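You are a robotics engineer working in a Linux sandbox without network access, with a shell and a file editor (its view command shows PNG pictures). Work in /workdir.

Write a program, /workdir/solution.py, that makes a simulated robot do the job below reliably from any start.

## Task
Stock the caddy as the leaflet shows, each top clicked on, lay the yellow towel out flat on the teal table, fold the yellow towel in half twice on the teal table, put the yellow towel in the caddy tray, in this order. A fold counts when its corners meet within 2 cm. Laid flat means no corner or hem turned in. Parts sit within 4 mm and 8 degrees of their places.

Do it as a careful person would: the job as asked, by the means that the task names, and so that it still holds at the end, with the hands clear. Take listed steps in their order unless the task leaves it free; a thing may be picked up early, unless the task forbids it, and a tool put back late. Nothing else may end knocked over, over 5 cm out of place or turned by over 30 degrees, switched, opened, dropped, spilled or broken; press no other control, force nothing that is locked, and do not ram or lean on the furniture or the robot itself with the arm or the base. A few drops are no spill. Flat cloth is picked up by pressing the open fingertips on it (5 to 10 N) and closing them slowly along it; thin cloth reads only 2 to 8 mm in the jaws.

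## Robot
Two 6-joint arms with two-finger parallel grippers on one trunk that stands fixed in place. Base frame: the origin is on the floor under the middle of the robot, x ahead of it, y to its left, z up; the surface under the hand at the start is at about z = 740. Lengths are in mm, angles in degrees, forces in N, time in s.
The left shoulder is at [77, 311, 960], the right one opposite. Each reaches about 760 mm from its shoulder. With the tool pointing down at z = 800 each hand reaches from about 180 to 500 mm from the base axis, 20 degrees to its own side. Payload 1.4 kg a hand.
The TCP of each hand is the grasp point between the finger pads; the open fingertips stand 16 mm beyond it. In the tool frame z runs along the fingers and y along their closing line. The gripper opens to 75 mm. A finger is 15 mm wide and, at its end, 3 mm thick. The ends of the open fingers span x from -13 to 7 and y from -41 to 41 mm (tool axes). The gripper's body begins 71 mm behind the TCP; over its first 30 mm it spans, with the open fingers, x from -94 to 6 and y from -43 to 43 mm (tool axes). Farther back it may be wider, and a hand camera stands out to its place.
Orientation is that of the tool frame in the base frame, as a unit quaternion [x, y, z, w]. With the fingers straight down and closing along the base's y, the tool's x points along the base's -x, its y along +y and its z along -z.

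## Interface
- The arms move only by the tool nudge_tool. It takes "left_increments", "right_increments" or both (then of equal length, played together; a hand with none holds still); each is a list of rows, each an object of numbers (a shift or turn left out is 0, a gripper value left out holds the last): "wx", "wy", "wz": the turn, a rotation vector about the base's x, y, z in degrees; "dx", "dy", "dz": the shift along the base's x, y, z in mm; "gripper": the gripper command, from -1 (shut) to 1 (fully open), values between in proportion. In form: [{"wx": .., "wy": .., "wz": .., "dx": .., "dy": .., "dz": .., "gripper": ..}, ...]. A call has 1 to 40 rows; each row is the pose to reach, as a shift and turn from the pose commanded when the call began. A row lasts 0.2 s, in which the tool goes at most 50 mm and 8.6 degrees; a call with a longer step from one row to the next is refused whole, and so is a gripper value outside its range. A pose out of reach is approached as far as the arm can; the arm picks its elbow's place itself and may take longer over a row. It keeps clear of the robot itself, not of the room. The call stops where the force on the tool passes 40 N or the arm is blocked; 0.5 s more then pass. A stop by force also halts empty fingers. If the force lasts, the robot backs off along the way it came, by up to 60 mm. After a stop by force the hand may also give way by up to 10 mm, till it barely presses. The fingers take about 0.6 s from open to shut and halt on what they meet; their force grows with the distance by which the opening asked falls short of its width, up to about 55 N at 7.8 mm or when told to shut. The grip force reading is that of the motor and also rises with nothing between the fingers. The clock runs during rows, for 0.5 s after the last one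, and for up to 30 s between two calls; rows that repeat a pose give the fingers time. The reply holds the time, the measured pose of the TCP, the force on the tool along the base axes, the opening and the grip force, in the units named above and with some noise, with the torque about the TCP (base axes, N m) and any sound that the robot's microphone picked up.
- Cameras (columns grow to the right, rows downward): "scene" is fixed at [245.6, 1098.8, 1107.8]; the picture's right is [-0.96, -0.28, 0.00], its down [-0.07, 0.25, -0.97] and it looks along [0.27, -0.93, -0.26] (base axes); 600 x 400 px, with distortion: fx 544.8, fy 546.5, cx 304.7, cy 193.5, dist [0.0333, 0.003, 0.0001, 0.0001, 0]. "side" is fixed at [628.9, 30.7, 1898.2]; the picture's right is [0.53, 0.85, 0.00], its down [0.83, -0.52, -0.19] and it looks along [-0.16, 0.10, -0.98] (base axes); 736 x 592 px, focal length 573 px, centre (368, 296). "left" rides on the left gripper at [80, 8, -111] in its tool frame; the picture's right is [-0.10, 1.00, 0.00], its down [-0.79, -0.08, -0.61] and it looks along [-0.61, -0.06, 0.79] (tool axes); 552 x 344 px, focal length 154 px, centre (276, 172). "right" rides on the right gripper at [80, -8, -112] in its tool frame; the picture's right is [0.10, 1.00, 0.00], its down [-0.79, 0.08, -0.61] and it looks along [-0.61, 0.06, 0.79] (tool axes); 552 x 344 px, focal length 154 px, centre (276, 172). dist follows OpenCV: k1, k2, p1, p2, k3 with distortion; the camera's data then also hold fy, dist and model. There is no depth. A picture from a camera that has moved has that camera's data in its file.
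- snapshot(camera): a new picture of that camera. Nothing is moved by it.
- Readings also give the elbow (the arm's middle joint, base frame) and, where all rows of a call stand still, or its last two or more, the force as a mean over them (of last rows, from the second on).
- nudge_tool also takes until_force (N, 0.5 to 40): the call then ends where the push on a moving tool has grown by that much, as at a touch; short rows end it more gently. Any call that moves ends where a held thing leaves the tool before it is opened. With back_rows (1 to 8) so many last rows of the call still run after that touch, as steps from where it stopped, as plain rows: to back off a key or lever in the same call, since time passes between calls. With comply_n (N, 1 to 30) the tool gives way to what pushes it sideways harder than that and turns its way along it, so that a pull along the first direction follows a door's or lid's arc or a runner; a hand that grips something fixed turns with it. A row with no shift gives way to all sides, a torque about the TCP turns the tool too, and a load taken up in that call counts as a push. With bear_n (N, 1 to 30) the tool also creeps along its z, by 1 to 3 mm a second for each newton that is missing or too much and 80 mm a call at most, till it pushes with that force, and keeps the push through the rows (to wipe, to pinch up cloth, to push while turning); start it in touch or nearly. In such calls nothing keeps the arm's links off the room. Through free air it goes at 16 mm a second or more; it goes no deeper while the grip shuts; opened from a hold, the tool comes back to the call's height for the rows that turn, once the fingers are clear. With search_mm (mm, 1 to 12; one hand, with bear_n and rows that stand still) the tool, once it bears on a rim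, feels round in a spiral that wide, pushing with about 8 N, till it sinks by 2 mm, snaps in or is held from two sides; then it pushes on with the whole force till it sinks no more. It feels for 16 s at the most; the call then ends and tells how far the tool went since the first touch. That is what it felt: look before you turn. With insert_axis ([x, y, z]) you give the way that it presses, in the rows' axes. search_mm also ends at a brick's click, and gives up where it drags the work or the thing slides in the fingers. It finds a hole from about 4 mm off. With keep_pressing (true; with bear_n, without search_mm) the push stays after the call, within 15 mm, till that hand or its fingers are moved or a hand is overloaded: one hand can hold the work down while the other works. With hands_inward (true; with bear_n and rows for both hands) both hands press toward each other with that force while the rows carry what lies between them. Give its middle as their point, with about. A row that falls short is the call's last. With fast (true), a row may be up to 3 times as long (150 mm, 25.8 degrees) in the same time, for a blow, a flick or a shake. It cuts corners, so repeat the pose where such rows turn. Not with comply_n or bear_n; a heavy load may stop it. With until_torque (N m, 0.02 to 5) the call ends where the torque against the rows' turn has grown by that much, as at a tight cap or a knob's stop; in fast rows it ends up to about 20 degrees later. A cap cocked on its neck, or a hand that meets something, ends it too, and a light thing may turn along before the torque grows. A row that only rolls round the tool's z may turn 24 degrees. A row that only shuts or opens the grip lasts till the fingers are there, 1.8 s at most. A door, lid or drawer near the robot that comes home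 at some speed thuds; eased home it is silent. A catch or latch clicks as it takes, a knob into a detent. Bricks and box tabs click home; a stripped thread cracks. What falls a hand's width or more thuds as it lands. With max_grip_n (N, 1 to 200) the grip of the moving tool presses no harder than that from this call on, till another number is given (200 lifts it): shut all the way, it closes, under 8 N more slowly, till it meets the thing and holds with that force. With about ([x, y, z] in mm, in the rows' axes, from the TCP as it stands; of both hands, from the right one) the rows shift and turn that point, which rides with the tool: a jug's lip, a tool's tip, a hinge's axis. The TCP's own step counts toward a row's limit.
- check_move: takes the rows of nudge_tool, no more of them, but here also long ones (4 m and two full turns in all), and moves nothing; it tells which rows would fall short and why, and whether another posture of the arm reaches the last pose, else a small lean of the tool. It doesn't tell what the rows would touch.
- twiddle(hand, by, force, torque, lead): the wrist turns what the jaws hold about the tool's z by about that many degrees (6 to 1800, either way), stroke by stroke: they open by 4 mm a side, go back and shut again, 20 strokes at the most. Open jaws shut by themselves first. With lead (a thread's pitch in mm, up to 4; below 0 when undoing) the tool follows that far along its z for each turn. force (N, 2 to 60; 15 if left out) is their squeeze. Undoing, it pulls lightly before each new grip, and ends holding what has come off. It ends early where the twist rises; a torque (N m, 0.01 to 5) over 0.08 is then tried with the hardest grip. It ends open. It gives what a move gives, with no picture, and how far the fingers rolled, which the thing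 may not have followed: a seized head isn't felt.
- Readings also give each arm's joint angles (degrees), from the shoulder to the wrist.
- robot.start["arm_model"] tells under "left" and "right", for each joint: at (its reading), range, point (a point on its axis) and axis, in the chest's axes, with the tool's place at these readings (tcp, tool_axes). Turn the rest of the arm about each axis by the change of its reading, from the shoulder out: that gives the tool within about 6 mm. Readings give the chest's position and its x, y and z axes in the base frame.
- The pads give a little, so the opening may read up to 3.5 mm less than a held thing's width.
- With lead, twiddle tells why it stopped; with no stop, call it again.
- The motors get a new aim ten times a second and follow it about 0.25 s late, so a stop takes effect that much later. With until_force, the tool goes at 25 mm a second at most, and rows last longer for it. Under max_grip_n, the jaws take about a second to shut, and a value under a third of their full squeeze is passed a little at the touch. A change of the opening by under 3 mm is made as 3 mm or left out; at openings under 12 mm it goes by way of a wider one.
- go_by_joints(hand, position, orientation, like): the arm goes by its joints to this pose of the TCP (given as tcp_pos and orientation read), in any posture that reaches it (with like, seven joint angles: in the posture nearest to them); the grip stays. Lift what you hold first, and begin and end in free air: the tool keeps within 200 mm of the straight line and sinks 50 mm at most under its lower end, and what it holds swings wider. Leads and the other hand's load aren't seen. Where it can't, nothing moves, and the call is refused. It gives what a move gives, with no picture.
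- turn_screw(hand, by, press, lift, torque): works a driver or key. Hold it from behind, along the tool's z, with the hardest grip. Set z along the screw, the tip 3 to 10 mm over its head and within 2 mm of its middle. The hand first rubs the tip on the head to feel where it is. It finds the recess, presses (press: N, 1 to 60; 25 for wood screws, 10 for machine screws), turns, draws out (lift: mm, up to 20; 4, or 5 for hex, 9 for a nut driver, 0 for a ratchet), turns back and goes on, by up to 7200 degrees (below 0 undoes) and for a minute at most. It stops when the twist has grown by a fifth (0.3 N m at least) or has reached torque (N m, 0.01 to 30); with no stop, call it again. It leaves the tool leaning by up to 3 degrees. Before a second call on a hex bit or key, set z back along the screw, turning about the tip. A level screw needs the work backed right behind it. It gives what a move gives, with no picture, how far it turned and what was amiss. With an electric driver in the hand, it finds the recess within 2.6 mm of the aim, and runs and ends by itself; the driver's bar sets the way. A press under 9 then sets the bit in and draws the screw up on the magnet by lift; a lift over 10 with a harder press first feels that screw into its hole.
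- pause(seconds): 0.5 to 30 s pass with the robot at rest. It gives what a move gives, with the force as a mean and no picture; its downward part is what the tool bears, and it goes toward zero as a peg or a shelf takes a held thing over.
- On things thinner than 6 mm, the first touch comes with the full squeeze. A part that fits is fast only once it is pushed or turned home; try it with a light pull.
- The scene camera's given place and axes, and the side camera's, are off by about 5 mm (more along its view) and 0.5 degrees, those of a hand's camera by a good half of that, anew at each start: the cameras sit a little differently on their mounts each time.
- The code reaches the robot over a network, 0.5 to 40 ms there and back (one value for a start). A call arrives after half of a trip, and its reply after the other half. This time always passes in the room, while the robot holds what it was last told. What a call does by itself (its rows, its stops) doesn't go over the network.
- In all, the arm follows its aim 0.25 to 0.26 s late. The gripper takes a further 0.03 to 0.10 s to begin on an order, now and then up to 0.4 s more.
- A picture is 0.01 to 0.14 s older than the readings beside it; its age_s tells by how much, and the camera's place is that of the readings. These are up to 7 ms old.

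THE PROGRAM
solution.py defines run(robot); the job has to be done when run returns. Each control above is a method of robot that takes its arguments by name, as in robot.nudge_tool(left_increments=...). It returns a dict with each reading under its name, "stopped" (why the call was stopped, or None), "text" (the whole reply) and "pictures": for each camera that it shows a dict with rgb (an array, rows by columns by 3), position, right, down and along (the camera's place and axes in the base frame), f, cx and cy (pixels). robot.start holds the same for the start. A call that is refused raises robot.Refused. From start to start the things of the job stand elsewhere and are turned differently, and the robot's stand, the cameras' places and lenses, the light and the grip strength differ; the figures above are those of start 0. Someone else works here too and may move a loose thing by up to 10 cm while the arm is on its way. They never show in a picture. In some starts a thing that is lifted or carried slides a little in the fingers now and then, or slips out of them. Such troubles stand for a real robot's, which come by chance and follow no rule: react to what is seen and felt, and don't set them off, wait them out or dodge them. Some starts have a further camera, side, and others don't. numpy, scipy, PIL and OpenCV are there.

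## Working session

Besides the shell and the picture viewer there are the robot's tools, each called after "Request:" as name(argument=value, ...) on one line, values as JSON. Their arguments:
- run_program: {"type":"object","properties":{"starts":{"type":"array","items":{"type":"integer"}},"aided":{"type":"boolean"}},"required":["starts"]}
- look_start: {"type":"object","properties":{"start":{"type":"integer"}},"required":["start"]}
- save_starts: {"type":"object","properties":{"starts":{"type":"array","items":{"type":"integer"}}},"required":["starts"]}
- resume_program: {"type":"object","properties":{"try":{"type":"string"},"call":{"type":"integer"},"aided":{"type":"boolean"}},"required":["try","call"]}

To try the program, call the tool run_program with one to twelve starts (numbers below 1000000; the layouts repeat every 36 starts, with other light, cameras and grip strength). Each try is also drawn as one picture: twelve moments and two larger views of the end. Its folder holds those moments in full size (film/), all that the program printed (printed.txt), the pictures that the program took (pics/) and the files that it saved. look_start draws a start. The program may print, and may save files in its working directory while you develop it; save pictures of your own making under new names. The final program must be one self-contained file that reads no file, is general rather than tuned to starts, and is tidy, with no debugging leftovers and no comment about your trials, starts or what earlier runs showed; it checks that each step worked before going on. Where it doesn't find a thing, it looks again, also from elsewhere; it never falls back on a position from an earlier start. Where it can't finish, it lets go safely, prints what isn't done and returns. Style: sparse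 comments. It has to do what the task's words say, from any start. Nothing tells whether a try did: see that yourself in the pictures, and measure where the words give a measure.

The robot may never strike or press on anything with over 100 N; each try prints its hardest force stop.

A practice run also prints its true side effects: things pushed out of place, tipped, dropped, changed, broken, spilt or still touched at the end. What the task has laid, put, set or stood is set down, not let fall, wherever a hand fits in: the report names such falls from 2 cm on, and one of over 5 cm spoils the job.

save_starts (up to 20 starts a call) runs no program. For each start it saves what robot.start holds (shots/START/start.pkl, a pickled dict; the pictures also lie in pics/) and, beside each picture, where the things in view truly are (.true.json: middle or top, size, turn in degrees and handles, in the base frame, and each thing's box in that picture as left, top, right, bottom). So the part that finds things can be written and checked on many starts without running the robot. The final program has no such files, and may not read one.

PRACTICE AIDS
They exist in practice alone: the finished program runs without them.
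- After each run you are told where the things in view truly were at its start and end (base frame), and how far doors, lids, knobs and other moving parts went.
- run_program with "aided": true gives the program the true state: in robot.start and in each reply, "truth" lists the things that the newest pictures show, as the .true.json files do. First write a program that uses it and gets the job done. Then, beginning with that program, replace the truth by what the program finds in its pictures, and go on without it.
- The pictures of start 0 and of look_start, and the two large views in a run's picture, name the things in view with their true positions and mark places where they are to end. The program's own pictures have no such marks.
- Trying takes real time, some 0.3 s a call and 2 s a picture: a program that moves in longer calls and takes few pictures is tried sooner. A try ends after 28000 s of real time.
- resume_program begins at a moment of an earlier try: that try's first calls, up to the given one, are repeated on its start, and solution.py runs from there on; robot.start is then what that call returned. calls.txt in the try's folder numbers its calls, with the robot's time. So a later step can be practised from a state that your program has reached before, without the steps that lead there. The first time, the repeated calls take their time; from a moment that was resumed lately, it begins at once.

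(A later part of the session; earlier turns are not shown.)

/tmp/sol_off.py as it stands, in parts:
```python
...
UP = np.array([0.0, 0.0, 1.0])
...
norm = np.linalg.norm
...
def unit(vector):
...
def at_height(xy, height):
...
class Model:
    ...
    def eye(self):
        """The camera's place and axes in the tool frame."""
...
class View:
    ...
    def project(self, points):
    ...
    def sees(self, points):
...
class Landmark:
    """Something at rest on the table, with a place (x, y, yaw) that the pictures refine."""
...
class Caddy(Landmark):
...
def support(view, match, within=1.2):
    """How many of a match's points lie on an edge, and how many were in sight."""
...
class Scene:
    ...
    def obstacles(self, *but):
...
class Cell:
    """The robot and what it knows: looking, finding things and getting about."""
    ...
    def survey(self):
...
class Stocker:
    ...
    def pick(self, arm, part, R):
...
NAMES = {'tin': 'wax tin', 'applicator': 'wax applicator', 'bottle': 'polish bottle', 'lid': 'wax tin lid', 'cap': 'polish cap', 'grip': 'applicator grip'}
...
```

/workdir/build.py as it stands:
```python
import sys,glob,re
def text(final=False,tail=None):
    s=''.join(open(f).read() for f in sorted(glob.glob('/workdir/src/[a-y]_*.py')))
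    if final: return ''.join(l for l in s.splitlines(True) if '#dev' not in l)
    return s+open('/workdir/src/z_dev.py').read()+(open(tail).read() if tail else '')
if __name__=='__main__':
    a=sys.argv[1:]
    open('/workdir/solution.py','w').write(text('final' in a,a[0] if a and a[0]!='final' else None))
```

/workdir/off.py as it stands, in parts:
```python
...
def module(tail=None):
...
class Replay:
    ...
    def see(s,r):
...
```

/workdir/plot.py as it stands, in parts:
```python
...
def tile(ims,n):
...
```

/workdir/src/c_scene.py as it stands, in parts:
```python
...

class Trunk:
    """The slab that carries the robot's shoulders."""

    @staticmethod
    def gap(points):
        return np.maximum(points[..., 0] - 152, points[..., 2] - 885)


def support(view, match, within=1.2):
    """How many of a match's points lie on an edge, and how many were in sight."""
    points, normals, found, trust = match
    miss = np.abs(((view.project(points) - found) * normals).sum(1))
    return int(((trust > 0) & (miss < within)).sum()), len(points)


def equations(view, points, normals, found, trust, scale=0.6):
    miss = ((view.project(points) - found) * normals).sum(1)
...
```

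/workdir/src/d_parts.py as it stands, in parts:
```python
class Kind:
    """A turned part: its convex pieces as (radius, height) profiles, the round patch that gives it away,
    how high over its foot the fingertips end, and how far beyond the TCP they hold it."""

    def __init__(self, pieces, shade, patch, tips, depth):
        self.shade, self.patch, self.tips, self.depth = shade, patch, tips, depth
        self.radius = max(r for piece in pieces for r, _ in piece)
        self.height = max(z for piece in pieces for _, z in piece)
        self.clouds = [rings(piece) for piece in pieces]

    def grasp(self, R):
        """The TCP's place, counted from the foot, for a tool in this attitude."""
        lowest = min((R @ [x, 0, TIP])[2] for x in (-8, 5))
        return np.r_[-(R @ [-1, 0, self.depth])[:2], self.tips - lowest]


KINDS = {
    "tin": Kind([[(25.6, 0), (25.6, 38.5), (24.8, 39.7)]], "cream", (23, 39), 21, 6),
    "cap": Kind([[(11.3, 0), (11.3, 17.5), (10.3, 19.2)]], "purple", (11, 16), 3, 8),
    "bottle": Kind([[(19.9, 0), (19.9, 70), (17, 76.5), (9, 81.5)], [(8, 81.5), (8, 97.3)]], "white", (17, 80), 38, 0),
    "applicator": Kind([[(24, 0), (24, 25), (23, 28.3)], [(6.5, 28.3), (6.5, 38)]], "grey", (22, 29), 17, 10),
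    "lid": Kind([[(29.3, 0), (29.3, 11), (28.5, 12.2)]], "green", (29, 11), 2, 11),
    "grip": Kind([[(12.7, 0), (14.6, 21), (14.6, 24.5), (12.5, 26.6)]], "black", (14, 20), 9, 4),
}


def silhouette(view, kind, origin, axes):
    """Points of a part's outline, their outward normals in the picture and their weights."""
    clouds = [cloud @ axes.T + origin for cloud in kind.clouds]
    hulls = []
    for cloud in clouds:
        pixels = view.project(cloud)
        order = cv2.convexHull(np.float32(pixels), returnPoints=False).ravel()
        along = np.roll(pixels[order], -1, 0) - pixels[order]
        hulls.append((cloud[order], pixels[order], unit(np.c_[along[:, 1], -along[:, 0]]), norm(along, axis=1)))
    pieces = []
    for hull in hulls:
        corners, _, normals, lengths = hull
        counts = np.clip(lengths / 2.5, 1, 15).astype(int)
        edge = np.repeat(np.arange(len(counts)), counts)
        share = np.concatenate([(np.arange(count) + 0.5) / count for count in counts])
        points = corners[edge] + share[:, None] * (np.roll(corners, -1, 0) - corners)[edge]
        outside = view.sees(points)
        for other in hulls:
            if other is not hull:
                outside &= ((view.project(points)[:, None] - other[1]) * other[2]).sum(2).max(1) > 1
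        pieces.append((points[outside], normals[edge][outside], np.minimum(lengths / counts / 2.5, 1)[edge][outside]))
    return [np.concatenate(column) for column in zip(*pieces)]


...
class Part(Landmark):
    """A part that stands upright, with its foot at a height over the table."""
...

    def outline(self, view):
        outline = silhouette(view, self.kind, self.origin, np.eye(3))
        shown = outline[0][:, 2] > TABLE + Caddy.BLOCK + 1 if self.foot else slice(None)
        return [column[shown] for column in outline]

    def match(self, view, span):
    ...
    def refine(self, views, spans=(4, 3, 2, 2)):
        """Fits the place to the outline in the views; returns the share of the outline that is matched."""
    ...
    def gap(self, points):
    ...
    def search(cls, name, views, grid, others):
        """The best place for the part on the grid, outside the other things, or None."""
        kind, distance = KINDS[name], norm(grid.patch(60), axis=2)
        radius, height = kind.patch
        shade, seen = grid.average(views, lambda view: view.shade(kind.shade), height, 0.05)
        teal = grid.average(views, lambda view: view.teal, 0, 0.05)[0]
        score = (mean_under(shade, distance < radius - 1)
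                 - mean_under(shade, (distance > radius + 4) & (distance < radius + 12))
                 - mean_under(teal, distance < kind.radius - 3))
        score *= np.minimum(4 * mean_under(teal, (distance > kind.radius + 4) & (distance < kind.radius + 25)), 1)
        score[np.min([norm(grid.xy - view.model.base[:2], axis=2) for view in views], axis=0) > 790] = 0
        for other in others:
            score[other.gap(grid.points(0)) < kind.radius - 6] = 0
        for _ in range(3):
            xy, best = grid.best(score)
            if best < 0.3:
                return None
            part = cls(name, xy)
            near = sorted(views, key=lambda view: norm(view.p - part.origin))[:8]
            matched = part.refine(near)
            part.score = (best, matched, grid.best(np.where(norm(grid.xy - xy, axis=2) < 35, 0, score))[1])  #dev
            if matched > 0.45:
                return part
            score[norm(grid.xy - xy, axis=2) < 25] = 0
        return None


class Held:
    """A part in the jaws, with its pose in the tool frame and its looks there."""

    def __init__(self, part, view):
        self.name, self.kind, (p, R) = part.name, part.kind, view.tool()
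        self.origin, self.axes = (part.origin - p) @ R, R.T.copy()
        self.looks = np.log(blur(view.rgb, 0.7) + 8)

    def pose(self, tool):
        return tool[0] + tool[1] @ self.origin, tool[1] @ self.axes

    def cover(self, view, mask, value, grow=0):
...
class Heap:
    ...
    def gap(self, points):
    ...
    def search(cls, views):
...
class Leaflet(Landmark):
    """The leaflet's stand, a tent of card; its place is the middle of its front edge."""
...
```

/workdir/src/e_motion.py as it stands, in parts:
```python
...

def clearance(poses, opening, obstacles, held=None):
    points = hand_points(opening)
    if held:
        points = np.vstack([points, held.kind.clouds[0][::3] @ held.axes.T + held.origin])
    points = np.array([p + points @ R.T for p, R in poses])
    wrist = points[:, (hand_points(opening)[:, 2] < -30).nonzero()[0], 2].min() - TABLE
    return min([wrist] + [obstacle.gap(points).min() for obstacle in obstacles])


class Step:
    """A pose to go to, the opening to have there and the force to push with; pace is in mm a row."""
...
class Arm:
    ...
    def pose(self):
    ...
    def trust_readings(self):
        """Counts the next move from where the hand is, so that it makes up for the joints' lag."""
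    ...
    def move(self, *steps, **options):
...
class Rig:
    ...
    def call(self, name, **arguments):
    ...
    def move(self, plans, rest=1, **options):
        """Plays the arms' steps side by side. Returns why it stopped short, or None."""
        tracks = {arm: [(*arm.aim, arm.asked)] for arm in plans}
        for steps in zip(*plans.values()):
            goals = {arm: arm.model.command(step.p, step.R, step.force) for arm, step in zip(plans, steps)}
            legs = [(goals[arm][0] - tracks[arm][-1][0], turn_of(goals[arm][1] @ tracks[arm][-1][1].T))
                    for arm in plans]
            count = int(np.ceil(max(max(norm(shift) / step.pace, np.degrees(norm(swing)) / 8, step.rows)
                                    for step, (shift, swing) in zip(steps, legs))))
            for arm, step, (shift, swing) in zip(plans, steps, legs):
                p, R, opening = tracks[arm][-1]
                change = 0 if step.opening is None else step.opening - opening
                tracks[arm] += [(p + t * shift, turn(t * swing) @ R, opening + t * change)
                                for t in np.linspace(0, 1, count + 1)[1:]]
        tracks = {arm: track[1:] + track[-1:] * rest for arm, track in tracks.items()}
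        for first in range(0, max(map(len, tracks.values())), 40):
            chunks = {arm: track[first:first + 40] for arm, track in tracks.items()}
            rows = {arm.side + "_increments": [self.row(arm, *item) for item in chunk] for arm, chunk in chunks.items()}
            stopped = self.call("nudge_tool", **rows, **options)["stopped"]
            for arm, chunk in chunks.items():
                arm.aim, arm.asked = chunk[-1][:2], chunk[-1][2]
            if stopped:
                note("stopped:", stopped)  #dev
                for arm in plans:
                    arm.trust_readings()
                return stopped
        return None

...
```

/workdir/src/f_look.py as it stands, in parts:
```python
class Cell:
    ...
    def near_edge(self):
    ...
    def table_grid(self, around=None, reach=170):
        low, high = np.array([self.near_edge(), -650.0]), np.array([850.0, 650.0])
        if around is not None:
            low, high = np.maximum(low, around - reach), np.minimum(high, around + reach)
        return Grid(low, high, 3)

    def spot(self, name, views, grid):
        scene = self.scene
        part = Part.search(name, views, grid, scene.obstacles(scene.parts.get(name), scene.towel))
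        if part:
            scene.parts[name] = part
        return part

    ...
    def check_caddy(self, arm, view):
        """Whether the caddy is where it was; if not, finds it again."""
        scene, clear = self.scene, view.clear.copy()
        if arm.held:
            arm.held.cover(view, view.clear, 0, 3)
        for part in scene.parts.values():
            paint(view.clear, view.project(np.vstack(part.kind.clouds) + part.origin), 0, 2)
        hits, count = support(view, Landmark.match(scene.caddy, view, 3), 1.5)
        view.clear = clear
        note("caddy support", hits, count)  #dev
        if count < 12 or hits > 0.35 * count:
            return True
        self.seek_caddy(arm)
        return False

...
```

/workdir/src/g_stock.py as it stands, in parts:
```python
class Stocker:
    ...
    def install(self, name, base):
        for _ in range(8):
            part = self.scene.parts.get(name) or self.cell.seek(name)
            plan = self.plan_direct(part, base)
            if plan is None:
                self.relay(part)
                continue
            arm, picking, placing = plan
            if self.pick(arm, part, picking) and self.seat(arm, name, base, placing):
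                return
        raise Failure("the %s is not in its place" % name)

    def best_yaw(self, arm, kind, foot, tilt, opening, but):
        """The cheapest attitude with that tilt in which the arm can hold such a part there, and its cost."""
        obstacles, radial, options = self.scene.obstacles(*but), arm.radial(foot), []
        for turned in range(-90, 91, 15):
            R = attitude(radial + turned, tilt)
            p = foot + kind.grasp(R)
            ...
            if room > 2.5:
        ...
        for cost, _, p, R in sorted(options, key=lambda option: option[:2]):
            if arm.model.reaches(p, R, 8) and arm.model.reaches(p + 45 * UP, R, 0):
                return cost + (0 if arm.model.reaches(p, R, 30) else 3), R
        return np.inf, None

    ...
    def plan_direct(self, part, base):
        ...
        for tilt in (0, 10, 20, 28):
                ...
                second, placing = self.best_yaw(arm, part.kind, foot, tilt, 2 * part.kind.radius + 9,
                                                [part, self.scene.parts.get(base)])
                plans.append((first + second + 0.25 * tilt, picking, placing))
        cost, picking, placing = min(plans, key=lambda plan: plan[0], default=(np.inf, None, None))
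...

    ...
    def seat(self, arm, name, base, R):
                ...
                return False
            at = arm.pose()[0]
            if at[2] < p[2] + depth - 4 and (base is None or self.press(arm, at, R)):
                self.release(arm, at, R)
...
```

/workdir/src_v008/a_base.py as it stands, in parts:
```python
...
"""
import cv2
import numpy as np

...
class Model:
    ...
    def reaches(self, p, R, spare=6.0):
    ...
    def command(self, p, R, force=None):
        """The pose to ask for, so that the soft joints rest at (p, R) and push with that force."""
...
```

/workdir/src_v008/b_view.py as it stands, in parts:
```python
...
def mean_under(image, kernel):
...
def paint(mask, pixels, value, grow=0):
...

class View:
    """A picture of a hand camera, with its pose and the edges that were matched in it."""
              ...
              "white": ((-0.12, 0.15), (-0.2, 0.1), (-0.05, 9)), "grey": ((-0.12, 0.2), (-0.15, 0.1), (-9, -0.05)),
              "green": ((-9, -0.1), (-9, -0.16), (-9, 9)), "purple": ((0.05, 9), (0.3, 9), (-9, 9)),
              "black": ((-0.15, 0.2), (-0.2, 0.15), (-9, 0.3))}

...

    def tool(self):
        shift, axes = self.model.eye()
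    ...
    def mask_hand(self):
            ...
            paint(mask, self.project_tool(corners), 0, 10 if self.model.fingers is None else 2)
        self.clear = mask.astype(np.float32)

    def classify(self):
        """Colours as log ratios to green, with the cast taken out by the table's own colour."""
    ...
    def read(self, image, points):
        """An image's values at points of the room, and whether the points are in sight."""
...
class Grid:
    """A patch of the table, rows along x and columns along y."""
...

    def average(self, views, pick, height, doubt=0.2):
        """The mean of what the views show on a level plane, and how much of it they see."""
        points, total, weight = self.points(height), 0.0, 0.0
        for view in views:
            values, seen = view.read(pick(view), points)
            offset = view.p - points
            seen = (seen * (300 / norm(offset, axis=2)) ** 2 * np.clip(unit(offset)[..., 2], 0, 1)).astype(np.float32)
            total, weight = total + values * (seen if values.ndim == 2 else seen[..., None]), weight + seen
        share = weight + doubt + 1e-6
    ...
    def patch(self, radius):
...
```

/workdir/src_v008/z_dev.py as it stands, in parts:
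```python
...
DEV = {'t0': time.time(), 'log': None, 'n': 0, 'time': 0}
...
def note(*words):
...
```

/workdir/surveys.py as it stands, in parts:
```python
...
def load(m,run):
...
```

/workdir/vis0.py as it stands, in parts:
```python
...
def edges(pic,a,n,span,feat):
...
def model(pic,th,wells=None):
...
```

View /workdir/v/a.png

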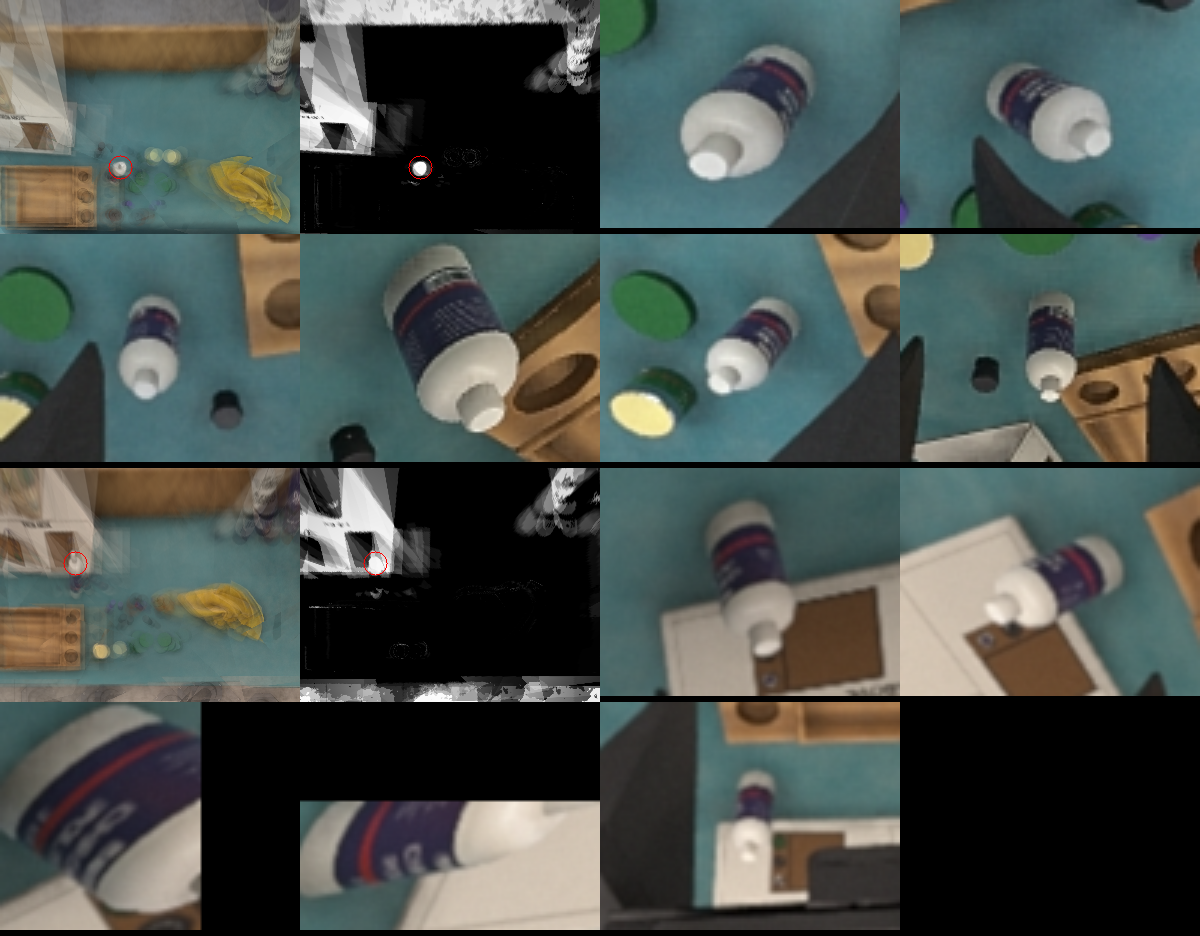

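```bash
cd /workdir; cat > ed.py <<'E'
def sub(path,a,b,count=1):
    path='/workdir/src/'+path; t=open(path).read(); assert a in t,(path,a); open(path,'w').write(t.replace(a,b,count))
def between(path,a,b,new):
    path='/workdir/src/'+path; t=open(path).read(); i=t.index(a); j=t.index(b,i) if b else len(t); open(path,'w').write(t[:i]+new+t[j:])
E
python3 - <<'E'
from ed import *
sub('b_view.py','''"purple": ((0.05, 9), (0.3, 9), (-9, 9)),
              "black": ((-0.15, 0.2), (-0.2, 0.15), (-9, 0.3))}''','''"purple": ((0.2, 9), (0.4, 9), (-9, 9)),
              "black": ((-0.15, 0.2), (-0.2, 0.15), (-9, 0.3)), "navy": ((-0.15, 0.35), (0.15, 0.9), (-9, 0)),
              "orange": ((0.55, 9), (-9, -0.2), (-9, 9))}''')
sub('b_view.py','''    def average(self, views, pick, height, doubt=0.2):
        """The mean of what the views show on a level plane, and how much of it they see."""
        points, total, weight = self.points(height), 0.0, 0.0
        for view in views:
            values, seen = view.read(pick(view), points)
            offset = view.p - points
            seen = (seen * (300 / norm(offset, axis=2)) ** 2 * np.clip(unit(offset)[..., 2], 0, 1)).astype(np.float32)
''','''    def average(self, views, pick, height, doubt=0.2, radius=0.0):
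        """The mean of what the views show on a level plane (or on the sides of cylinders with that radius),
        and how much of it they see."""
        points, total, weight = self.points(height), 0.0, 0.0
        for view in views:
            offset = view.p - points
            normals = unit(offset * [1, 1, 0]) if radius else UP
            values, seen = view.read(pick(view), points + radius * normals)
            facing = np.clip((unit(offset - radius * normals) * normals).sum(2), 0, 1)
            seen = (seen * (300 / norm(offset, axis=2)) ** 2 * facing).astype(np.float32)
''')
sub('d_parts.py','''    """A turned part: its convex pieces as (radius, height) profiles, the round patch that gives it away,
    how high over its foot the fingertips end, and how far beyond the TCP they hold it."""

    def __init__(self, pieces, shade, patch, tips, depth):
        self.shade, self.patch, self.tips, self.depth = shade, patch, tips, depth
''','''    """A turned part: its convex pieces as (radius, height) profiles, the shade, radius and height of its top,
    the shade and height of its side, how high over its foot the fingertips end, and where between them it sits."""

    def __init__(self, pieces, top, side, tips, depth):
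        self.top, self.side, self.tips, self.depth = top, side, tips, depth
''')
between('d_parts.py','KINDS = {','\n\ndef silhouette','''KINDS = {
    "tin": Kind([[(25.6, 0), (25.6, 38.5), (24.8, 39.7)]], ("cream", 23, 39), ("green", 10), 21, 6),
    "cap": Kind([[(11.3, 0), (11.3, 17.5), (10.3, 19.2)]], ("purple", 11, 16), ("purple", 10), 3, 8),
    "bottle": Kind([[(19.9, 0), (19.9, 70), (17, 76.5), (9, 81.5)], [(8, 81.5), (8, 97.3)]],
                   ("white", 17, 80), ("navy", 38), 38, 0),
    "applicator": Kind([[(24, 0), (24, 25), (23, 28.3)], [(6.5, 28.3), (6.5, 38)]], ("grey", 22, 29), ("orange", 10), 17, 10),
    "lid": Kind([[(29.3, 0), (29.3, 11), (28.5, 12.2)]], ("green", 29, 11), ("green", 7), 2, 11),
    "grip": Kind([[(12.7, 0), (14.6, 21), (14.6, 24.5), (12.5, 26.6)]], ("black", 14, 20), ("black", 13), 9, 4),
}
''')
between('d_parts.py','        kind, distance = KINDS[name]','\n\nclass Held','''        kind, distance = KINDS[name], norm(grid.patch(60), axis=2)
        shade, radius, height = kind.top
        top = grid.average(views, lambda view: view.shade(shade), height, 0.05)[0]
        side = grid.average(views, lambda view: view.shade(kind.side[0]), kind.side[1], 0.05, kind.radius)[0]
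        teal = grid.average(views, lambda view: view.teal, 0, 0.05)[0]
        score = (mean_under(top, distance < radius - 1) * (0.5 + mean_under(side, distance < 6))
                 - 0.5 * mean_under(top, (distance > radius + 4) & (distance < radius + 12))
                 - mean_under(teal, distance < kind.radius - 3))
        score *= np.minimum(4 * mean_under(teal, (distance > kind.radius + 4) & (distance < kind.radius + 25)), 1)
        score[np.min([norm(grid.xy - view.model.base[:2], axis=2) for view in views], axis=0) > 760] = 0
        for other in others:
            score[other.gap(grid.points(0)) < kind.radius - 6] = 0
        found = []
        while len(found) < 3 and score.max() > 0.45:
            xy, best = grid.best(score)
            part = cls(name, xy)
            matched = part.refine(sorted(views, key=lambda view: norm(view.p - part.origin))[:8])
            found.append((best * matched * (matched > 0.4), part))
            part.score = (round(best, 2), round(matched, 2), round(grid.best(np.where(norm(grid.xy - xy, axis=2) < 35, 0, score))[1], 2))  #dev
            score[norm(grid.xy - xy, axis=2) < 25] = 0
        best, part = max(found, key=lambda item: item[0], default=(0, None))
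        return part if best > 0.28 else None
''')
sub('f_look.py','np.array([850.0, 650.0])','np.array([self.near_edge() + 640, 650.0])')
E
cat > t31.py <<'E'
from surveys import *
import glob
m=module()
for f in sorted(glob.glob('cache/*.pkl'))[int(sys.argv[1])::2]:
    run=f[6:-4]; d,V=load(m,run); g=m.Grid((d['near'],-650),(d['near']+640,650),3)
    cad=m.Caddy(d['caddy'],d['caddy'][2]); others=[cad]+([m.Leaflet(d['leaflet'],d['leaflet'][2])] if d['leaflet'] is not None else [])
    off=cad.xy-d['truth']['waxing caddy']['centre'][:2]; out=[]
    for name in m.KINDS:
        p=m.Part.search(name,V,g,others)
        if p: others.append(p)
        e=p and m.norm(p.xy-off-d['truth'][m.NAMES[name]]['centre'][:2])
        out.append(name[:3]+(' NONE' if p is None else ' %.2f %.2f %.2f'%p.score+(' WRONG' if e>4 else '')))
    print(run[4:],' | '.join(out))
E
python3 t31.py 0 & python3 t31.py 1; wait
```

```text
start18 tin 1.25 0.80 0.14 | cap 0.64 0.91 0.00 | bot 1.14 0.84 0.08 | app 1.20 0.99 0.11 | lid 1.29 0.91 0.01 | gri 1.27 0.98 0.92
start27 tin 1.24 0.94 0.05 | cap 0.76 0.91 0.00 | bot 0.71 0.88 0.04 | app 1.31 1.00 0.00 | lid 1.35 0.93 0.00 | gri 1.17 0.99 0.37
start0 tin 1.21 0.88 0.12 | cap 0.74 0.92 0.00 | bot 0.76 0.83 0.06 | app 1.29 0.97 0.00 | lid 1.14 0.86 0.00 | gri 1.24 0.96 0.49
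start102 tin 1.19 0.76 0.11 | cap 0.62 0.89 0.00 | bot 0.67 0.75 0.10 | app 1.33 0.99 0.60 | lid 1.35 0.83 0.00 | gri 1.15 0.96 0.98
start104 tin 1.22 0.84 0.02 | cap 0.86 0.92 0.01 | bot 1.06 0.86 0.01 | app 1.22 0.99 0.00 | lid 0.76 0.80 0.00 | gri 1.20 1.00 0.11
start106 tin 1.17 0.90 0.06 | cap 0.64 0.92 0.00 | bot 1.13 0.85 0.10 | app 1.32 0.97 0.09 | lid 1.40 0.94 0.01 | gri 1.18 1.00 0.97
start108 tin 1.24 0.82 0.10 | cap 0.66 0.89 0.00 | bot 0.76 0.76 0.03 | app 1.27 0.98 0.00 | lid 1.32 0.88 0.00 | gri 1.27 0.89 0.41
start110 tin 1.24 0.95 0.07 | cap 0.85 0.93 0.00 | bot 0.72 0.88 0.13 | app 1.19 0.98 0.08 | lid 1.37 0.83 0.00 | gri 1.17 1.00 0.94
start22 tin 1.21 0.87 0.08 | cap 0.87 0.76 0.00 | bot 0.94 0.74 0.08 | app 1.33 0.99 0.08 | lid 1.33 0.88 0.00 | gri 1.03 1.00 0.88
start4 tin 1.26 0.86 0.06 | cap NONE | bot 0.79 0.83 0.10 | app 1.25 0.99 0.00 | lid 1.37 0.90 0.00 | gri 1.08 0.95 0.12
start101 tin 1.29 0.90 0.03 | cap NONE | bot 0.89 0.78 0.12 | app 1.30 0.99 0.00 | lid 1.37 0.92 0.01 | gri 1.29 0.99 0.12
start103 tin 1.04 0.87 0.03 | cap 1.09 0.95 0.00 | bot 0.75 0.78 0.34 | app 1.25 0.92 0.25 | lid 1.25 0.92 0.01 | gri 1.17 0.98 0.87
start105 tin 1.17 0.91 0.09 | cap 0.81 0.90 0.00 | bot 1.08 0.83 0.02 | app 1.25 0.95 0.09 | lid 1.36 0.88 0.00 | gri 1.14 1.00 1.02
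start107 tin 1.28 0.84 0.03 | cap 1.09 0.92 0.01 | bot 0.82 0.80 0.01 | app 1.36 1.00 0.00 | lid 1.37 0.94 0.00 | gri 1.26 0.98 0.15
start109 tin 1.18 0.85 0.02 | cap 0.85 0.94 0.00 | bot 1.02 0.82 0.25 | app 1.15 0.99 0.26 | lid 1.38 0.97 0.00 | gri 1.24 1.00 0.83
start3 tin 1.25 0.81 0.03 | cap 1.02 0.90 0.00 | bot 0.72 0.85 0.24 | app 1.33 1.00 0.34 | lid 1.40 0.95 0.00 | gri 1.27 0.74 0.98
```

```bash
cd /workdir; python3 - <<'E'
from ed import *
sub('b_view.py','"purple": ((0.2, 9), (0.4, 9), (-9, 9))','"purple": ((0.05, 9), (0.3, 9), (-9, 9))')
t=open('src/d_parts.py').read()
cap=[l for l in t.splitlines(True) if l.startswith('    "cap": Kind')][0]
t=t.replace(cap,'').replace('    "lid": Kind',cap+'    "lid": Kind')
t=t.replace('''            score[norm(grid.xy - xy, axis=2) < 25] = 0
        best, part''','''            part.rival = grid.best(np.where(norm(grid.xy - xy, axis=2) < 35, 0, score))[0]  #dev
            score[norm(grid.xy - xy, axis=2) < 25] = 0
        best, part''')
open('src/d_parts.py','w').write(t)
E
sed -i "s/+(' WRONG' if e>4 else '')/+(' WRONG' if e>4 else '')+(str(np.int32(p.rival)) if p.score[2]>0.5 else '')/" t31.py; python3 t31.py 0 | cut -d'|' -f1,4,6 & python3 t31.py 1| cut -d'|' -f1,4,6; wait
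```

```text
start22 tin 1.21 0.87 0.08 | cap 1.19 0.76 0.00 | gri 1.03 1.00 0.88[310 562]
start4 tin 1.26 0.86 0.06 | cap 1.08 0.94 0.00 | gri 1.08 0.95 0.12
start101 tin 1.29 0.90 0.03 | cap NONE | gri 1.29 0.99 0.12
start103 tin 1.04 0.87 0.03 | cap 1.33 0.95 0.28 | gri 1.17 0.98 0.87[ 764 -428]
start105 tin 1.17 0.91 0.09 | cap 1.28 0.90 0.00 | gri 1.14 1.00 1.02[261 613]
start107 tin 1.28 0.84 0.03 | cap 1.33 0.93 0.08 | gri 1.26 0.98 0.15
start109 tin 1.18 0.85 0.02 | cap 1.13 0.94 0.26 | gri 1.24 1.00 0.83[ 764 -380]
start3 tin 1.25 0.81 0.03 | cap 1.28 0.90 0.32 | gri 1.27 0.74 0.98[ 737 -356]
start18 tin 1.25 0.80 0.14 | cap 1.19 0.90 0.00 | gri 1.27 0.98 0.92[ 414 -608]
start27 tin 1.24 0.94 0.05 | cap 1.13 0.90 0.04 | gri 1.17 0.99 0.37
start0 tin 1.21 0.88 0.12 | cap 1.17 0.92 0.00 | gri 1.24 0.96 0.49
start102 tin 1.19 0.76 0.11 | cap 1.17 0.89 0.03 | gri 1.15 0.96 0.98[ 732 -410]
start104 tin 1.22 0.84 0.02 | cap 1.19 0.92 0.00 | gri 1.20 1.00 0.11
start106 tin 1.17 0.90 0.06 | cap 1.22 0.92 0.02 | gri 1.18 1.00 0.97[ 799 -365]
start108 tin 1.24 0.82 0.10 | cap 1.11 0.88 0.00 | gri 1.27 0.89 0.41
start110 tin 1.24 0.95 0.07 | cap 1.17 0.93 0.00 | gri 1.17 1.00 0.94[208 559]
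```

```bash
cd /workdir; python3 - <<'E'
from ed import *
sub('d_parts.py','''                 - 0.5 * mean_under(top, (distance > radius + 4) & (distance < radius + 12))''','''                 - mean_under(top, (distance > radius + 4) & (distance < radius + 12)) / (1 + (shade != kind.side[0]))''')
sub('f_look.py','''        low, high = np.array([self.near_edge(), -650.0]), np.array([self.near_edge() + 640, 650.0])''','''        left = self.scene.edges["left"].xy[1] if "left" in self.scene.edges else 650.0
        low, high = np.array([self.near_edge(), -650.0]), np.array([self.near_edge() + 640, min(left, 650)])''')
E
cat > t32.py <<'E'
from surveys import *
from plot import tile
m=module(); d,V=load(m,'009_start101'); xy=np.array(d['truth']['polish cap']['centre'][:2])+d['caddy'][:2]-d['truth']['waxing caddy']['centre'][:2]
g=m.Grid(xy-30,xy+31,3); k=m.KINDS['cap']
print(g.average(V,lambda v:v.shade('purple'),16,0.05)[0][10,5:16], g.average(V,lambda v:v.shade('purple'),10,0.05,11)[0][10,5:16], g.average(V,lambda v:v.teal,0,0.05)[0][10,5:16])
ims=[]
for v in V:
    P=m.at_height(xy,10)
    if v.sees(P[None])[0]:
        c=np.int32(v.project(P)); im=np.pad(v.rgb.astype(np.uint8)[...,::-1],((30,30),(30,30),(0,0)))[c[1]:c[1]+60,c[0]:c[0]+60]; ims.append(cv2.resize(im,None,fx=3,fy=3)); print(np.int32(v.p),v.red[c[1],c[0]],v.blue[c[1],c[0]])
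cv2.imwrite('v/a.png',tile(ims,6))
E
python3 t32.py
```

```text
[0.1 0.2 0.4 0.4 0.4 0.4 0.4 0.4 0.5 0.2 0. ] [0.  0.  0.2 0.3 0.4 0.5 0.5 0.4 0.4 0.3 0.1] [0.6 0.5 0.1 0.  0.  0.  0.  0.  0.  0.1 0.4]
[ 184  474 1097] 0.30988163 0.6776519
[ 248 -297 1092] 0.31850332 0.6446185
[ 313  219 1005] 0.0327248 -0.087362304
[ 350 -112  993] 0.30305165 0.6677387
[ 291 -210 1009] 0.3162238 0.68838334
[ 377  172 1001] 0.06335062 -0.08849527
[ 337 -217 1012] 0.29249305 0.68868256
[ 352   83 1000] 0.056413595 -0.076035514
[ 269  200 1030] 0.06991857 -0.107808605
[ 392 -344 1021] 0.33405536 0.6640723
```

View /workdir/v/a.png

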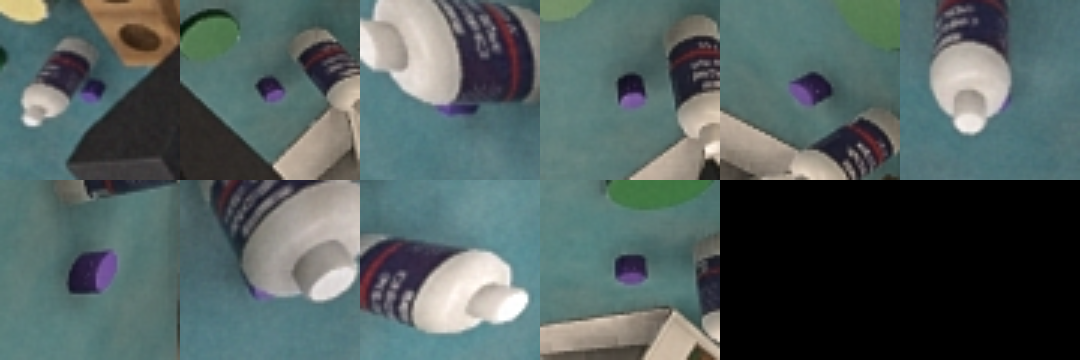

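```bash
cd /workdir; python3 - <<'E'
from ed import *
sub('a_base.py','import cv2\n','import copy\n\nimport cv2\n')
sub('b_view.py','''    def classify(self):''','''    def without(self, clouds):
        """The same view, blind where these convex things are."""
        view = copy.copy(self)
        view.clear = self.clear.copy()
        for cloud in clouds:
            if ((cloud - self.p) @ self.R[:, 2]).min() > 10:
                paint(view.clear, self.project(cloud), 0, 1)
        return view

    def classify(self):''')
sub('d_parts.py','''    def outline(self, view):''','''    def clouds(self):
        return [cloud + self.origin for cloud in self.kind.clouds]

    def outline(self, view):''')
t=open('src/d_parts.py').read()
i=t.index('    "bottle": Kind'); j=t.index('    "applicator": Kind'); b=t[i:j]; t=t[:i]+t[j:]; t=t.replace('    "tin": Kind',b+'    "tin": Kind'); open('src/d_parts.py','w').write(t)
sub('f_look.py','''        part = Part.search(name, views, grid, scene.obstacles(scene.parts.get(name), scene.towel))''','''        clouds = [cloud for part in scene.parts.values() if part.name != name for cloud in part.clouds()]
        part = Part.search(name, [view.without(clouds) for view in views], grid,
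                           scene.obstacles(scene.parts.get(name), scene.towel, Trunk))''')
between('f_look.py','        scene, clear = self.scene, view.clear.copy()\n        if arm.held:\n            arm.held.cover(view, view.clear, 0, 3)\n        for part','        note("caddy support"','''        view = view.without([cloud for part in self.scene.parts.values() for cloud in part.clouds()])
        if arm.held:
            arm.held.cover(view, view.clear, 0, 3)
        hits, count = support(view, Landmark.match(self.scene.caddy, view, 3), 1.5)
''')
sub('e_motion.py','''            stopped = self.call("nudge_tool", **rows, **options)["stopped"]
            for arm, chunk in chunks.items():
                arm.aim, arm.asked = chunk[-1][:2], chunk[-1][2]
''','''            reply = self.call("nudge_tool", **rows, **options)
            stopped = reply["stopped"]
            for arm, chunk in chunks.items():
                arm.aim, arm.asked = chunk[-1][:2], chunk[-1][2]
                if arm.side + " hand out of reach" in reply["text"]:
                    note("short", [l for l in reply["text"].splitlines() if "out of reach" in l])  #dev
                    arm.aim = arm.model.command(*arm.pose(), -arm.force if norm(arm.force) > 6 else None)
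''')
sub('g_stock.py','''    def best_yaw(self, arm, kind, foot, tilt, opening, but):''','''    def best_yaw(self, arm, kind, foot, tilt, opening, but, force=0.0):''')
sub('g_stock.py','''            if arm.model.reaches(p, R, 8) and arm.model.reaches(p + 45 * UP, R, 0):
''','''            if force and clearance([arm.model.command(p, R, -force * UP)], opening, [Trunk], False) < 12:
                continue
            if arm.model.reaches(p, R, 8) and arm.model.reaches(p + 45 * UP, R, 0):
''')
sub('g_stock.py','''[part, self.scene.parts.get(base)])
                plans''','''[part, self.scene.parts.get(base)], 26 if base else 5)
                plans''')
sub('e_motion.py','def clearance(poses, opening, obstacles, held=None):','def clearance(poses, opening, obstacles, held=None, table=True):')
sub('e_motion.py','    return min([wrist] + [','    return min([wrist] * table + [')
sub('g_stock.py','[Trunk], False)','[Trunk], table=False)')
sub('g_stock.py','''            at = arm.pose()[0]
            if at[2] <''','''            if arm.pose()[0][2] > p[2] + depth - 4 and attempt >= (name != "grip"):
                arm.move(Step(*arm.pose()), bear_n=10, search_mm=3, insert_axis=[0, 0, -1])
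                arm.trust_readings()
                note("search", arm.pose()[0] - p, arm.force, self.rig.heard, self.rig.readings["text"].splitlines()[-3:])  #dev
            at = arm.pose()[0]
            if at[2] <''')
sub('g_stock.py','''                arm.move(Step(*arm.pose()), bear_n=10, search_mm=3, insert_axis=[0, 0, -1])
''','''                self.rig.call("nudge_tool", left_increments=[{}] * 3, bear_n=10, search_mm=3, insert_axis=[0, 0, -1])
''')
sub('g_stock.py','''        for _ in range(8):
            part =''','''        for _ in range(8):
            checkpoint(self, name)  #dev
            part =''')
open('src/z_dev.py','a').write('''

class _Out(pickle.Pickler):
    def persistent_id(self, obj):
        if isinstance(obj, type) and globals().get(obj.__name__) is obj: return obj.__name__
        if isinstance(obj, Recorder) or type(obj).__name__ == 'Replay': return 'robot'
        if isinstance(obj, np.ndarray) and obj.ndim > 1 and obj.size > 150000: return 'none'


def checkpoint(state, tag=''):
    if DEV['log']:
        with open('state_%04d.pkl' % DEV['n'], 'wb') as f: _Out(f).dump(state)
        note('checkpoint', tag)


def restore(path, robot):
    class In(pickle.Unpickler):
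        def persistent_load(self, name): return robot if name == 'robot' else None if name == 'none' else globals()[name]
    DEV['n'] = int(path[-8:-4])
    return In(open(path, 'rb')).load()
''')
E
sed -i 's/        p=m.Part.search(name,V,g,others)/        p=m.Part.search(name,[v.without([c for o in others[1:] if hasattr(o,"kind") for c in o.clouds()]) for v in V],g,others)/' t31.py;  python3 t31.py 0 & python3 t31.py 1; wait; python3 t18.py | cut -c1-220
```

```text
start22 bot 0.94 0.74 0.08 | tin 1.21 0.87 0.08 | app 1.33 0.99 0.08 | cap 1.26 0.76 0.00 | lid 1.25 0.87 0.00 | gri 0.99 1.00 0.74[265 559]
start4 bot 0.79 0.83 0.10 | tin 1.26 0.86 0.06 | app 1.25 0.99 0.00 | cap 1.03 0.94 0.00 | lid 1.29 0.90 0.00 | gri 1.00 0.96 0.08
start101 bot 0.89 0.78 0.12 | tin 1.29 0.90 0.03 | app 1.30 0.99 0.00 | cap 1.15 0.94 0.00 | lid 1.31 0.92 0.00 | gri 1.24 0.99 0.09
start103 bot 0.75 0.78 0.34 | tin 1.04 0.87 0.03 | app 1.25 0.92 0.25 | cap 1.29 0.95 0.16 | lid 1.33 0.92 0.01 | gri 1.15 0.98 0.55[ 767 -428]
start105 bot 1.08 0.83 0.02 | tin 1.17 0.91 0.09 | app 1.25 0.95 0.09 | cap 1.26 0.90 0.00 | lid 1.28 0.88 0.00 | gri 1.06 1.00 0.74[258 610]
start107 bot 0.82 0.80 0.01 | tin 1.28 0.84 0.03 | app 1.36 1.00 0.00 | cap 1.27 0.93 0.00 | lid 1.32 0.94 0.00 | gri 1.19 0.98 0.08
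start109 bot 1.02 0.82 0.25 | tin 1.18 0.85 0.02 | app 1.15 0.99 0.26 | cap 1.11 0.94 0.13 | lid 1.33 0.97 0.00 | gri 1.18 1.00 0.47
start3 bot 0.72 0.85 0.24 | tin 1.25 0.81 0.03 | app 1.33 1.00 0.34 | cap 1.25 0.90 0.21 | lid 1.34 0.95 0.00 | gri 1.21 0.74 0.65[ 749 -578]
start18 bot 1.14 0.84 0.08 | tin 1.25 0.80 0.14 | app 1.20 0.99 0.11 | cap 1.17 0.91 0.00 | lid 1.19 0.93 0.00 | gri 1.21 0.97 0.53[ 654 -611]
start27 bot 0.71 0.88 0.04 | tin 1.24 0.94 0.05 | app 1.31 1.00 0.00 | cap 1.11 0.90 0.00 | lid 1.27 0.93 0.00 | gri 1.11 0.99 0.16
start0 bot 0.76 0.83 0.06 | tin 1.21 0.88 0.12 | app 1.29 0.97 0.00 | cap 1.15 0.92 0.00 | lid 1.08 0.86 0.00 | gri 1.16 0.96 0.17
start102 bot 0.67 0.75 0.10 | tin 1.19 0.76 0.11 | app 1.33 0.99 0.60[ 738 -590] | cap 1.15 0.89 0.02 | lid 1.29 0.83 0.00 | gri 1.12 0.96 0.61[ 729 -410]
start104 bot 1.06 0.86 0.01 | tin 1.22 0.84 0.02 | app 1.22 0.99 0.00 | cap 1.17 0.92 0.00 | lid 1.19 0.95 0.00 | gri 1.14 1.00 0.07
start106 bot 1.13 0.85 0.10 | tin 1.17 0.90 0.06 | app 1.32 0.97 0.09 | cap 1.19 0.92 0.00 | lid 1.36 0.94 0.01 | gri 1.09 1.00 0.61[ 796 -365]
start108 bot 0.76 0.76 0.03 | tin 1.24 0.82 0.10 | app 1.27 0.98 0.00 | cap 1.09 0.88 0.00 | lid 1.25 0.87 0.00 | gri 1.21 0.89 0.10
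start110 bot 0.72 0.88 0.13 | tin 1.24 0.95 0.07 | app 1.19 0.98 0.08 | cap 1.15 0.93 0.00 | lid 1.30 0.86 0.00 | gri 1.09 1.00 0.62[208 559]
0 3s bot t10 y-22>-14 | cap t10 y-48>-14 | applicator:relay l t48 | app t10 y-45>-1 | gri t20 y-30>-16 | tin t10 y-45>-50 | lid:relay r t38 | lid t0 y-35>-20
2 3s bot t28 y-31>-34 | cap t10 y-53>-34 | app t28 y-56>-40 | grip:relay r t25 | gri t20 y-58>-25 | tin:relay r t38 | tin t10 y-61>-47 | lid t20 y-45>-122Traceback (most recent call last):
  File "/workdir/t18.py", line 12, in <module>
    pl=S.plan_direct(c.scene.parts[name],base)
                     ~~~~~~~~~~~~~^^^^^^
KeyError: 'applicator'
```

```bash
cd /workdir; cat t18.py; (python3 surveys.py 007_start{3,2,15,20} & python3 surveys.py 007_start{24,28,32}; wait); python3 - <<'E'
from surveys import *
m=module(); d,V=load(m,'007_start3'); xy=np.array([493,80.])
g=m.Grid(xy-30,xy+31,3)
np.set_printoptions(precision=2)
print(g.average(V,lambda v:v.shade('grey'),29,0.05)[0][10,2:19],'\n', g.average(V,lambda v:v.shade('orange'),10,0.05,24)[0][10,2:19],'\n', g.average(V,lambda v:v.teal,0,0.05)[0][10,2:19])
for v in V:
    P=m.at_height(xy+[12,0],29)
    if v.sees(P[None])[0]: c=np.int32(v.project(P)); print(np.int32(v.p),v.red[c[1],c[0]],v.blue[c[1],c[0]],v.light[c[1],c[0]])
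print(d['leaflet'])
E
```

```text
from off import *; import time
m=module()
for st in (0,2,3,4,15,18,20,22,24,27,28,32):
    c=m.Cell(Replay(f'007_start{st}',m)); m.note=lambda *a:None; c.survey(); S=m.Stocker(c); t=time.time(); out=[]
    class Stop(Exception): pass
    def pick(arm,part,R): out.append('%s:relay %s t%d'%(part.name,arm.side[0],round(np.degrees(np.arccos(-R[2,2]))))); return True
    def sd(arm,xy,R): c.scene.parts[name]=m.Part(name,xy)
    S.pick=pick; S.set_down=sd
    for b,tp in S.PAIRS:
        for name,base in((b,None),(tp,b)):
            for k in range(3):
                pl=S.plan_direct(c.scene.parts[name],base)
                if pl: break
                try: S.relay(c.scene.parts[name])
                except m.Failure as e: out.append(str(e)); break
            g=S.goal(name,base)[0]; c.scene.parts[name]=m.Part(name,g,g[2]-740)
            if pl: out.append('%s t%d y%d>%d'%(name[:3],round(np.degrees(np.arccos(-pl[1][2,2]))),m.bearing(pl[1][:,1])-90,m.bearing(pl[2][:,1])-90))
    print(st,'%.0fs'%(time.time()-t),' | '.join(out))
[0.18 0.61 0.96 0.99 0.99 0.99 0.99 0.98 0.97 0.99 0.99 0.99 0.99 0.99 0.94 0.85 0.63] 
 [0.25 0.32 0.38 0.38 0.4  0.47 0.69 0.91 0.99 0.97 0.9  0.64 0.51 0.44 0.39 0.37 0.32] 
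 [0.06 0.   0.   0.   0.   0.   0.   0.   0.   0.   0.   0.   0.   0.   0.   0.   0.  ]
[ 224  308 1096] 0.038546983 0.0067577176 -0.8337455
[ 243 -297 1107] 0.031792108 -0.05942251 -0.6357875
[ 281 -184 1051] 0.04897255 -0.05533244 -0.5306325
[ 341 -126  999] 0.077701986 -0.05556776 -0.5736346
[ 259  148 1016] 0.028400363 0.018188458 -0.70783854
[ 293 -223 1017] 0.0629248 -0.032168407 -0.65867853
[365 166 996] 0.039634172 -0.018316288 -0.7370734
[ 337 -213 1022] 0.047703207 -0.022441883 -0.75126266
[ 335   73 1000] 0.054503385 -0.021230716 -0.60503006
[ 253  196 1032] 0.038281623 0.011633854 -0.54417753
[ 382 -344 1025] 0.072137296 -0.04104759 -0.81238747
[535. 375.   0.]
```

```bash
cd /workdir; python3 - <<'E'
from off import *
m=module(); c=m.Cell(Replay('007_start3',m))
o=m.Part.refine
def r(self,views,*a):
    x=self.xy; v=o(self,views,*a); print(self.name,x,self.xy,round(v,2)); return v
m.Part.refine=r
c.survey(); print({k:e.xy for k,e in c.scene.edges.items()})
E
```

```text
bottle [262.  10.] [262.8   5.6] 0.84
tin [298. 142.] [298.  143.4] 0.79
applicator [499.  79.] [500.7  78.1] 0.36
cap [367.   1.] [365.1   1.7] 0.84
lid [421.  88.] [418.3  87.4] 0.88
grip [193. 133.] [194.4 133.2] 0.39
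grip [511.  85.] [508.9  85.7] 0.4
grip [ 745. -362.] [ 748.6 -362.8] 0.47
[21 27s 7r] survey caddy [317.2 356.    0. ] off [0. 0. 0.] leaflet [535. 375.   0.] {'bottle': array([262.5,   5.6]), 'tin': array([297.8, 143.7]), 'cap': array([364.6,   1.8]), 'lid': array([418. ,  87.4]), 'grip': array([ 749.2, -362.8])}
{'near': array([149.4,  62.8]), 'right': array([ 480.8, -647.6]), 'left': array([483.4, 748.3])}
```

```bash
cd /workdir; python3 - <<'E'
from ed import *
sub('b_view.py','''        self.clear = mask.astype(np.float32)
''','''        rays = self.rays(np.dstack(np.meshgrid(np.arange(mask.shape[1]), np.arange(mask.shape[0]))))
        self.clear = (mask * ~Trunk.hides(self.p, rays)).astype(np.float32)
''')
sub('b_view.py','''    def tool(self):''','''    def rays(self, pixels):
        return (pixels - self.centre) / self.focal @ self.R[:, :2].T + self.R[:, 2]

    def tool(self):''')
between('c_scene.py','class Trunk:','def support(view','')
sub('b_view.py','class View:','''class Trunk:
    """The slab that carries the robot's shoulders."""

    FRONT, TOP, SIDE = 152.0, 885.0, 400.0

    @classmethod
    def gap(cls, points):
        return np.maximum(points[..., 0] - cls.FRONT, points[..., 2] - cls.TOP)

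    @classmethod
    def hides(cls, eye, rays):
        x, y = (eye[k] + rays[..., k] * (cls.TOP - eye[2]) / np.minimum(rays[..., 2], -1e-3) for k in (0, 1))
        return (eye[2] > cls.TOP) & (x < cls.FRONT + 3) & (x > -200) & (np.abs(y) < cls.SIDE)


class View:''')
sub('d_parts.py','''            part = cls(name, xy)
            matched = part.refine(sorted(views, key=lambda view: norm(view.p - part.origin))[:8])
''','''            near = sorted(views, key=lambda view: norm(view.p - at_height(xy, 0)))[:8]
            tries = [cls(name, xy + shift) for shift in ((0, 0), (-6, 0), (6, 0), (0, -6), (0, 6))]
            matched, part = max(((part.refine(near), part) for part in tries), key=lambda item: item[0])
''')
sub('d_parts.py','''            score[norm(grid.xy - xy, axis=2) < 25] = 0
        best, part''','''            score[(norm(grid.xy - xy, axis=2) < 25) | (score < found[-1][0])] = 0
        best, part''')
E
python3 t31.py 0 | cut -c1-200 & python3 t31.py 1 | cut -c1-200; wait; python3 t18.py | cut -c1-220
```

```text
0 3s bot t10 y-22>-14 | cap t10 y-48>-14 | applicator:relay l t48 | app t10 y-45>-1 | gri t20 y-30>-16 | tin t10 y-45>-50 | lid:relay r t38 | lid t0 y-35>-20
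2 3s bot t28 y-31>-34 | cap t10 y-53>-34 | app t28 y-56>-40 | grip:relay r t25 | gri t20 y-58>-25 | tin:relay r t38 | tin t10 y-61>-47 | lid t20 y-45>-122
3 1s bot t0 y-55>-9 | cap t0 y-44>-9 | app t10 y-26>2 | grip:relay r t48 | gri t28 y-84>-57 | tin t0 y-33>-77 | lid t0 y-30>-92
4 4s bot t10 y-25>-12 | cap:relay r t43 | cap t10 y-44>-12 | app t10 y-32>0 | grip:relay l t43 | gri t20 y-34>-14 | tin t10 y-48>-47 | lid t28 y-32>-17
15 3s bot t10 y-53>-38 | cap:relay r t15 | cap t0 y-57>-38 | app t20 y-65>-30 | grip:relay l t48 | gri t0 y-67>-120 | tin t20 y-26>-84 | lid:relay r t0 | lid t0 y-61>-84
18 1s bot t10 y-20>0 | cap t0 y-30>0 | app t10 y-33>0 | gri t20 y-25>0 | tin t10 y-28>-45 | lid t28 y-12>-60
20 1s bot t10 y-13>0 | cap t0 y-14>0 | app t10 y-20>-1 | gri t28 y-32>-61 | tin t0 y-45>-76 | lid t0 y-116>-61
22 5s bot t20 y-53>-30 | cap t20 y-62>-30 | applicator:relay r t32 | app t20 y-56>-20 | grip:relay r t0 | gri t20 y-55>-20 | tin t10 y-45>-41 | lid:relay r t25 | lid t0 y-56>-26
24 2s bot t10 y-24>-13 | cap t28 y-22>-13 | app t10 y-56>-1 | gri t20 y-65>-16 | tin:relay l t48 | tin t10 y-54>-50 | lid t0 y-38>-20
27 3s bottle:relay l t58 | bot t10 y-21>-6 | cap t10 y-31>-6 | app t20 y-42>-7 | gri t20 y-31>-7 | tin t20 y-31>-39 | lid t28 y-26>-9
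28 4s bot t20 y-21>-6 | cap t20 y-29>-6 | applicator:relay l t48 | app t20 y-44>-7 | gri t20 y-31>-7 | tin t28 y-28>-39 | lid:relay l t43 | lid t0 y-27>-9
32 2s bot t28 y-29>-20 | cap t10 y-50>-20 | app t20 y-55>-24 | gri t28 y-41>-24 | tin t10 y-37>-44 | lid:relay r t38 | lid t0 y-43>-29Traceback (most recent call last):
  File "/workdir/t31.py", line 7, in <module>
    off=cad.xy-d['truth']['waxing caddy']['centre'][:2]; out=[]
               ~~~~~~~~~~^^^^^^^^^^^^^^^^
KeyError: 'waxing caddy'
Traceback (most recent call last):
  File "/workdir/t31.py", line 7, in <module>
    off=cad.xy-d['truth']['waxing caddy']['centre'][:2]; out=[]
               ~~~~~~~~~~^^^^^^^^^^^^^^^^
KeyError: 'waxing caddy'
```

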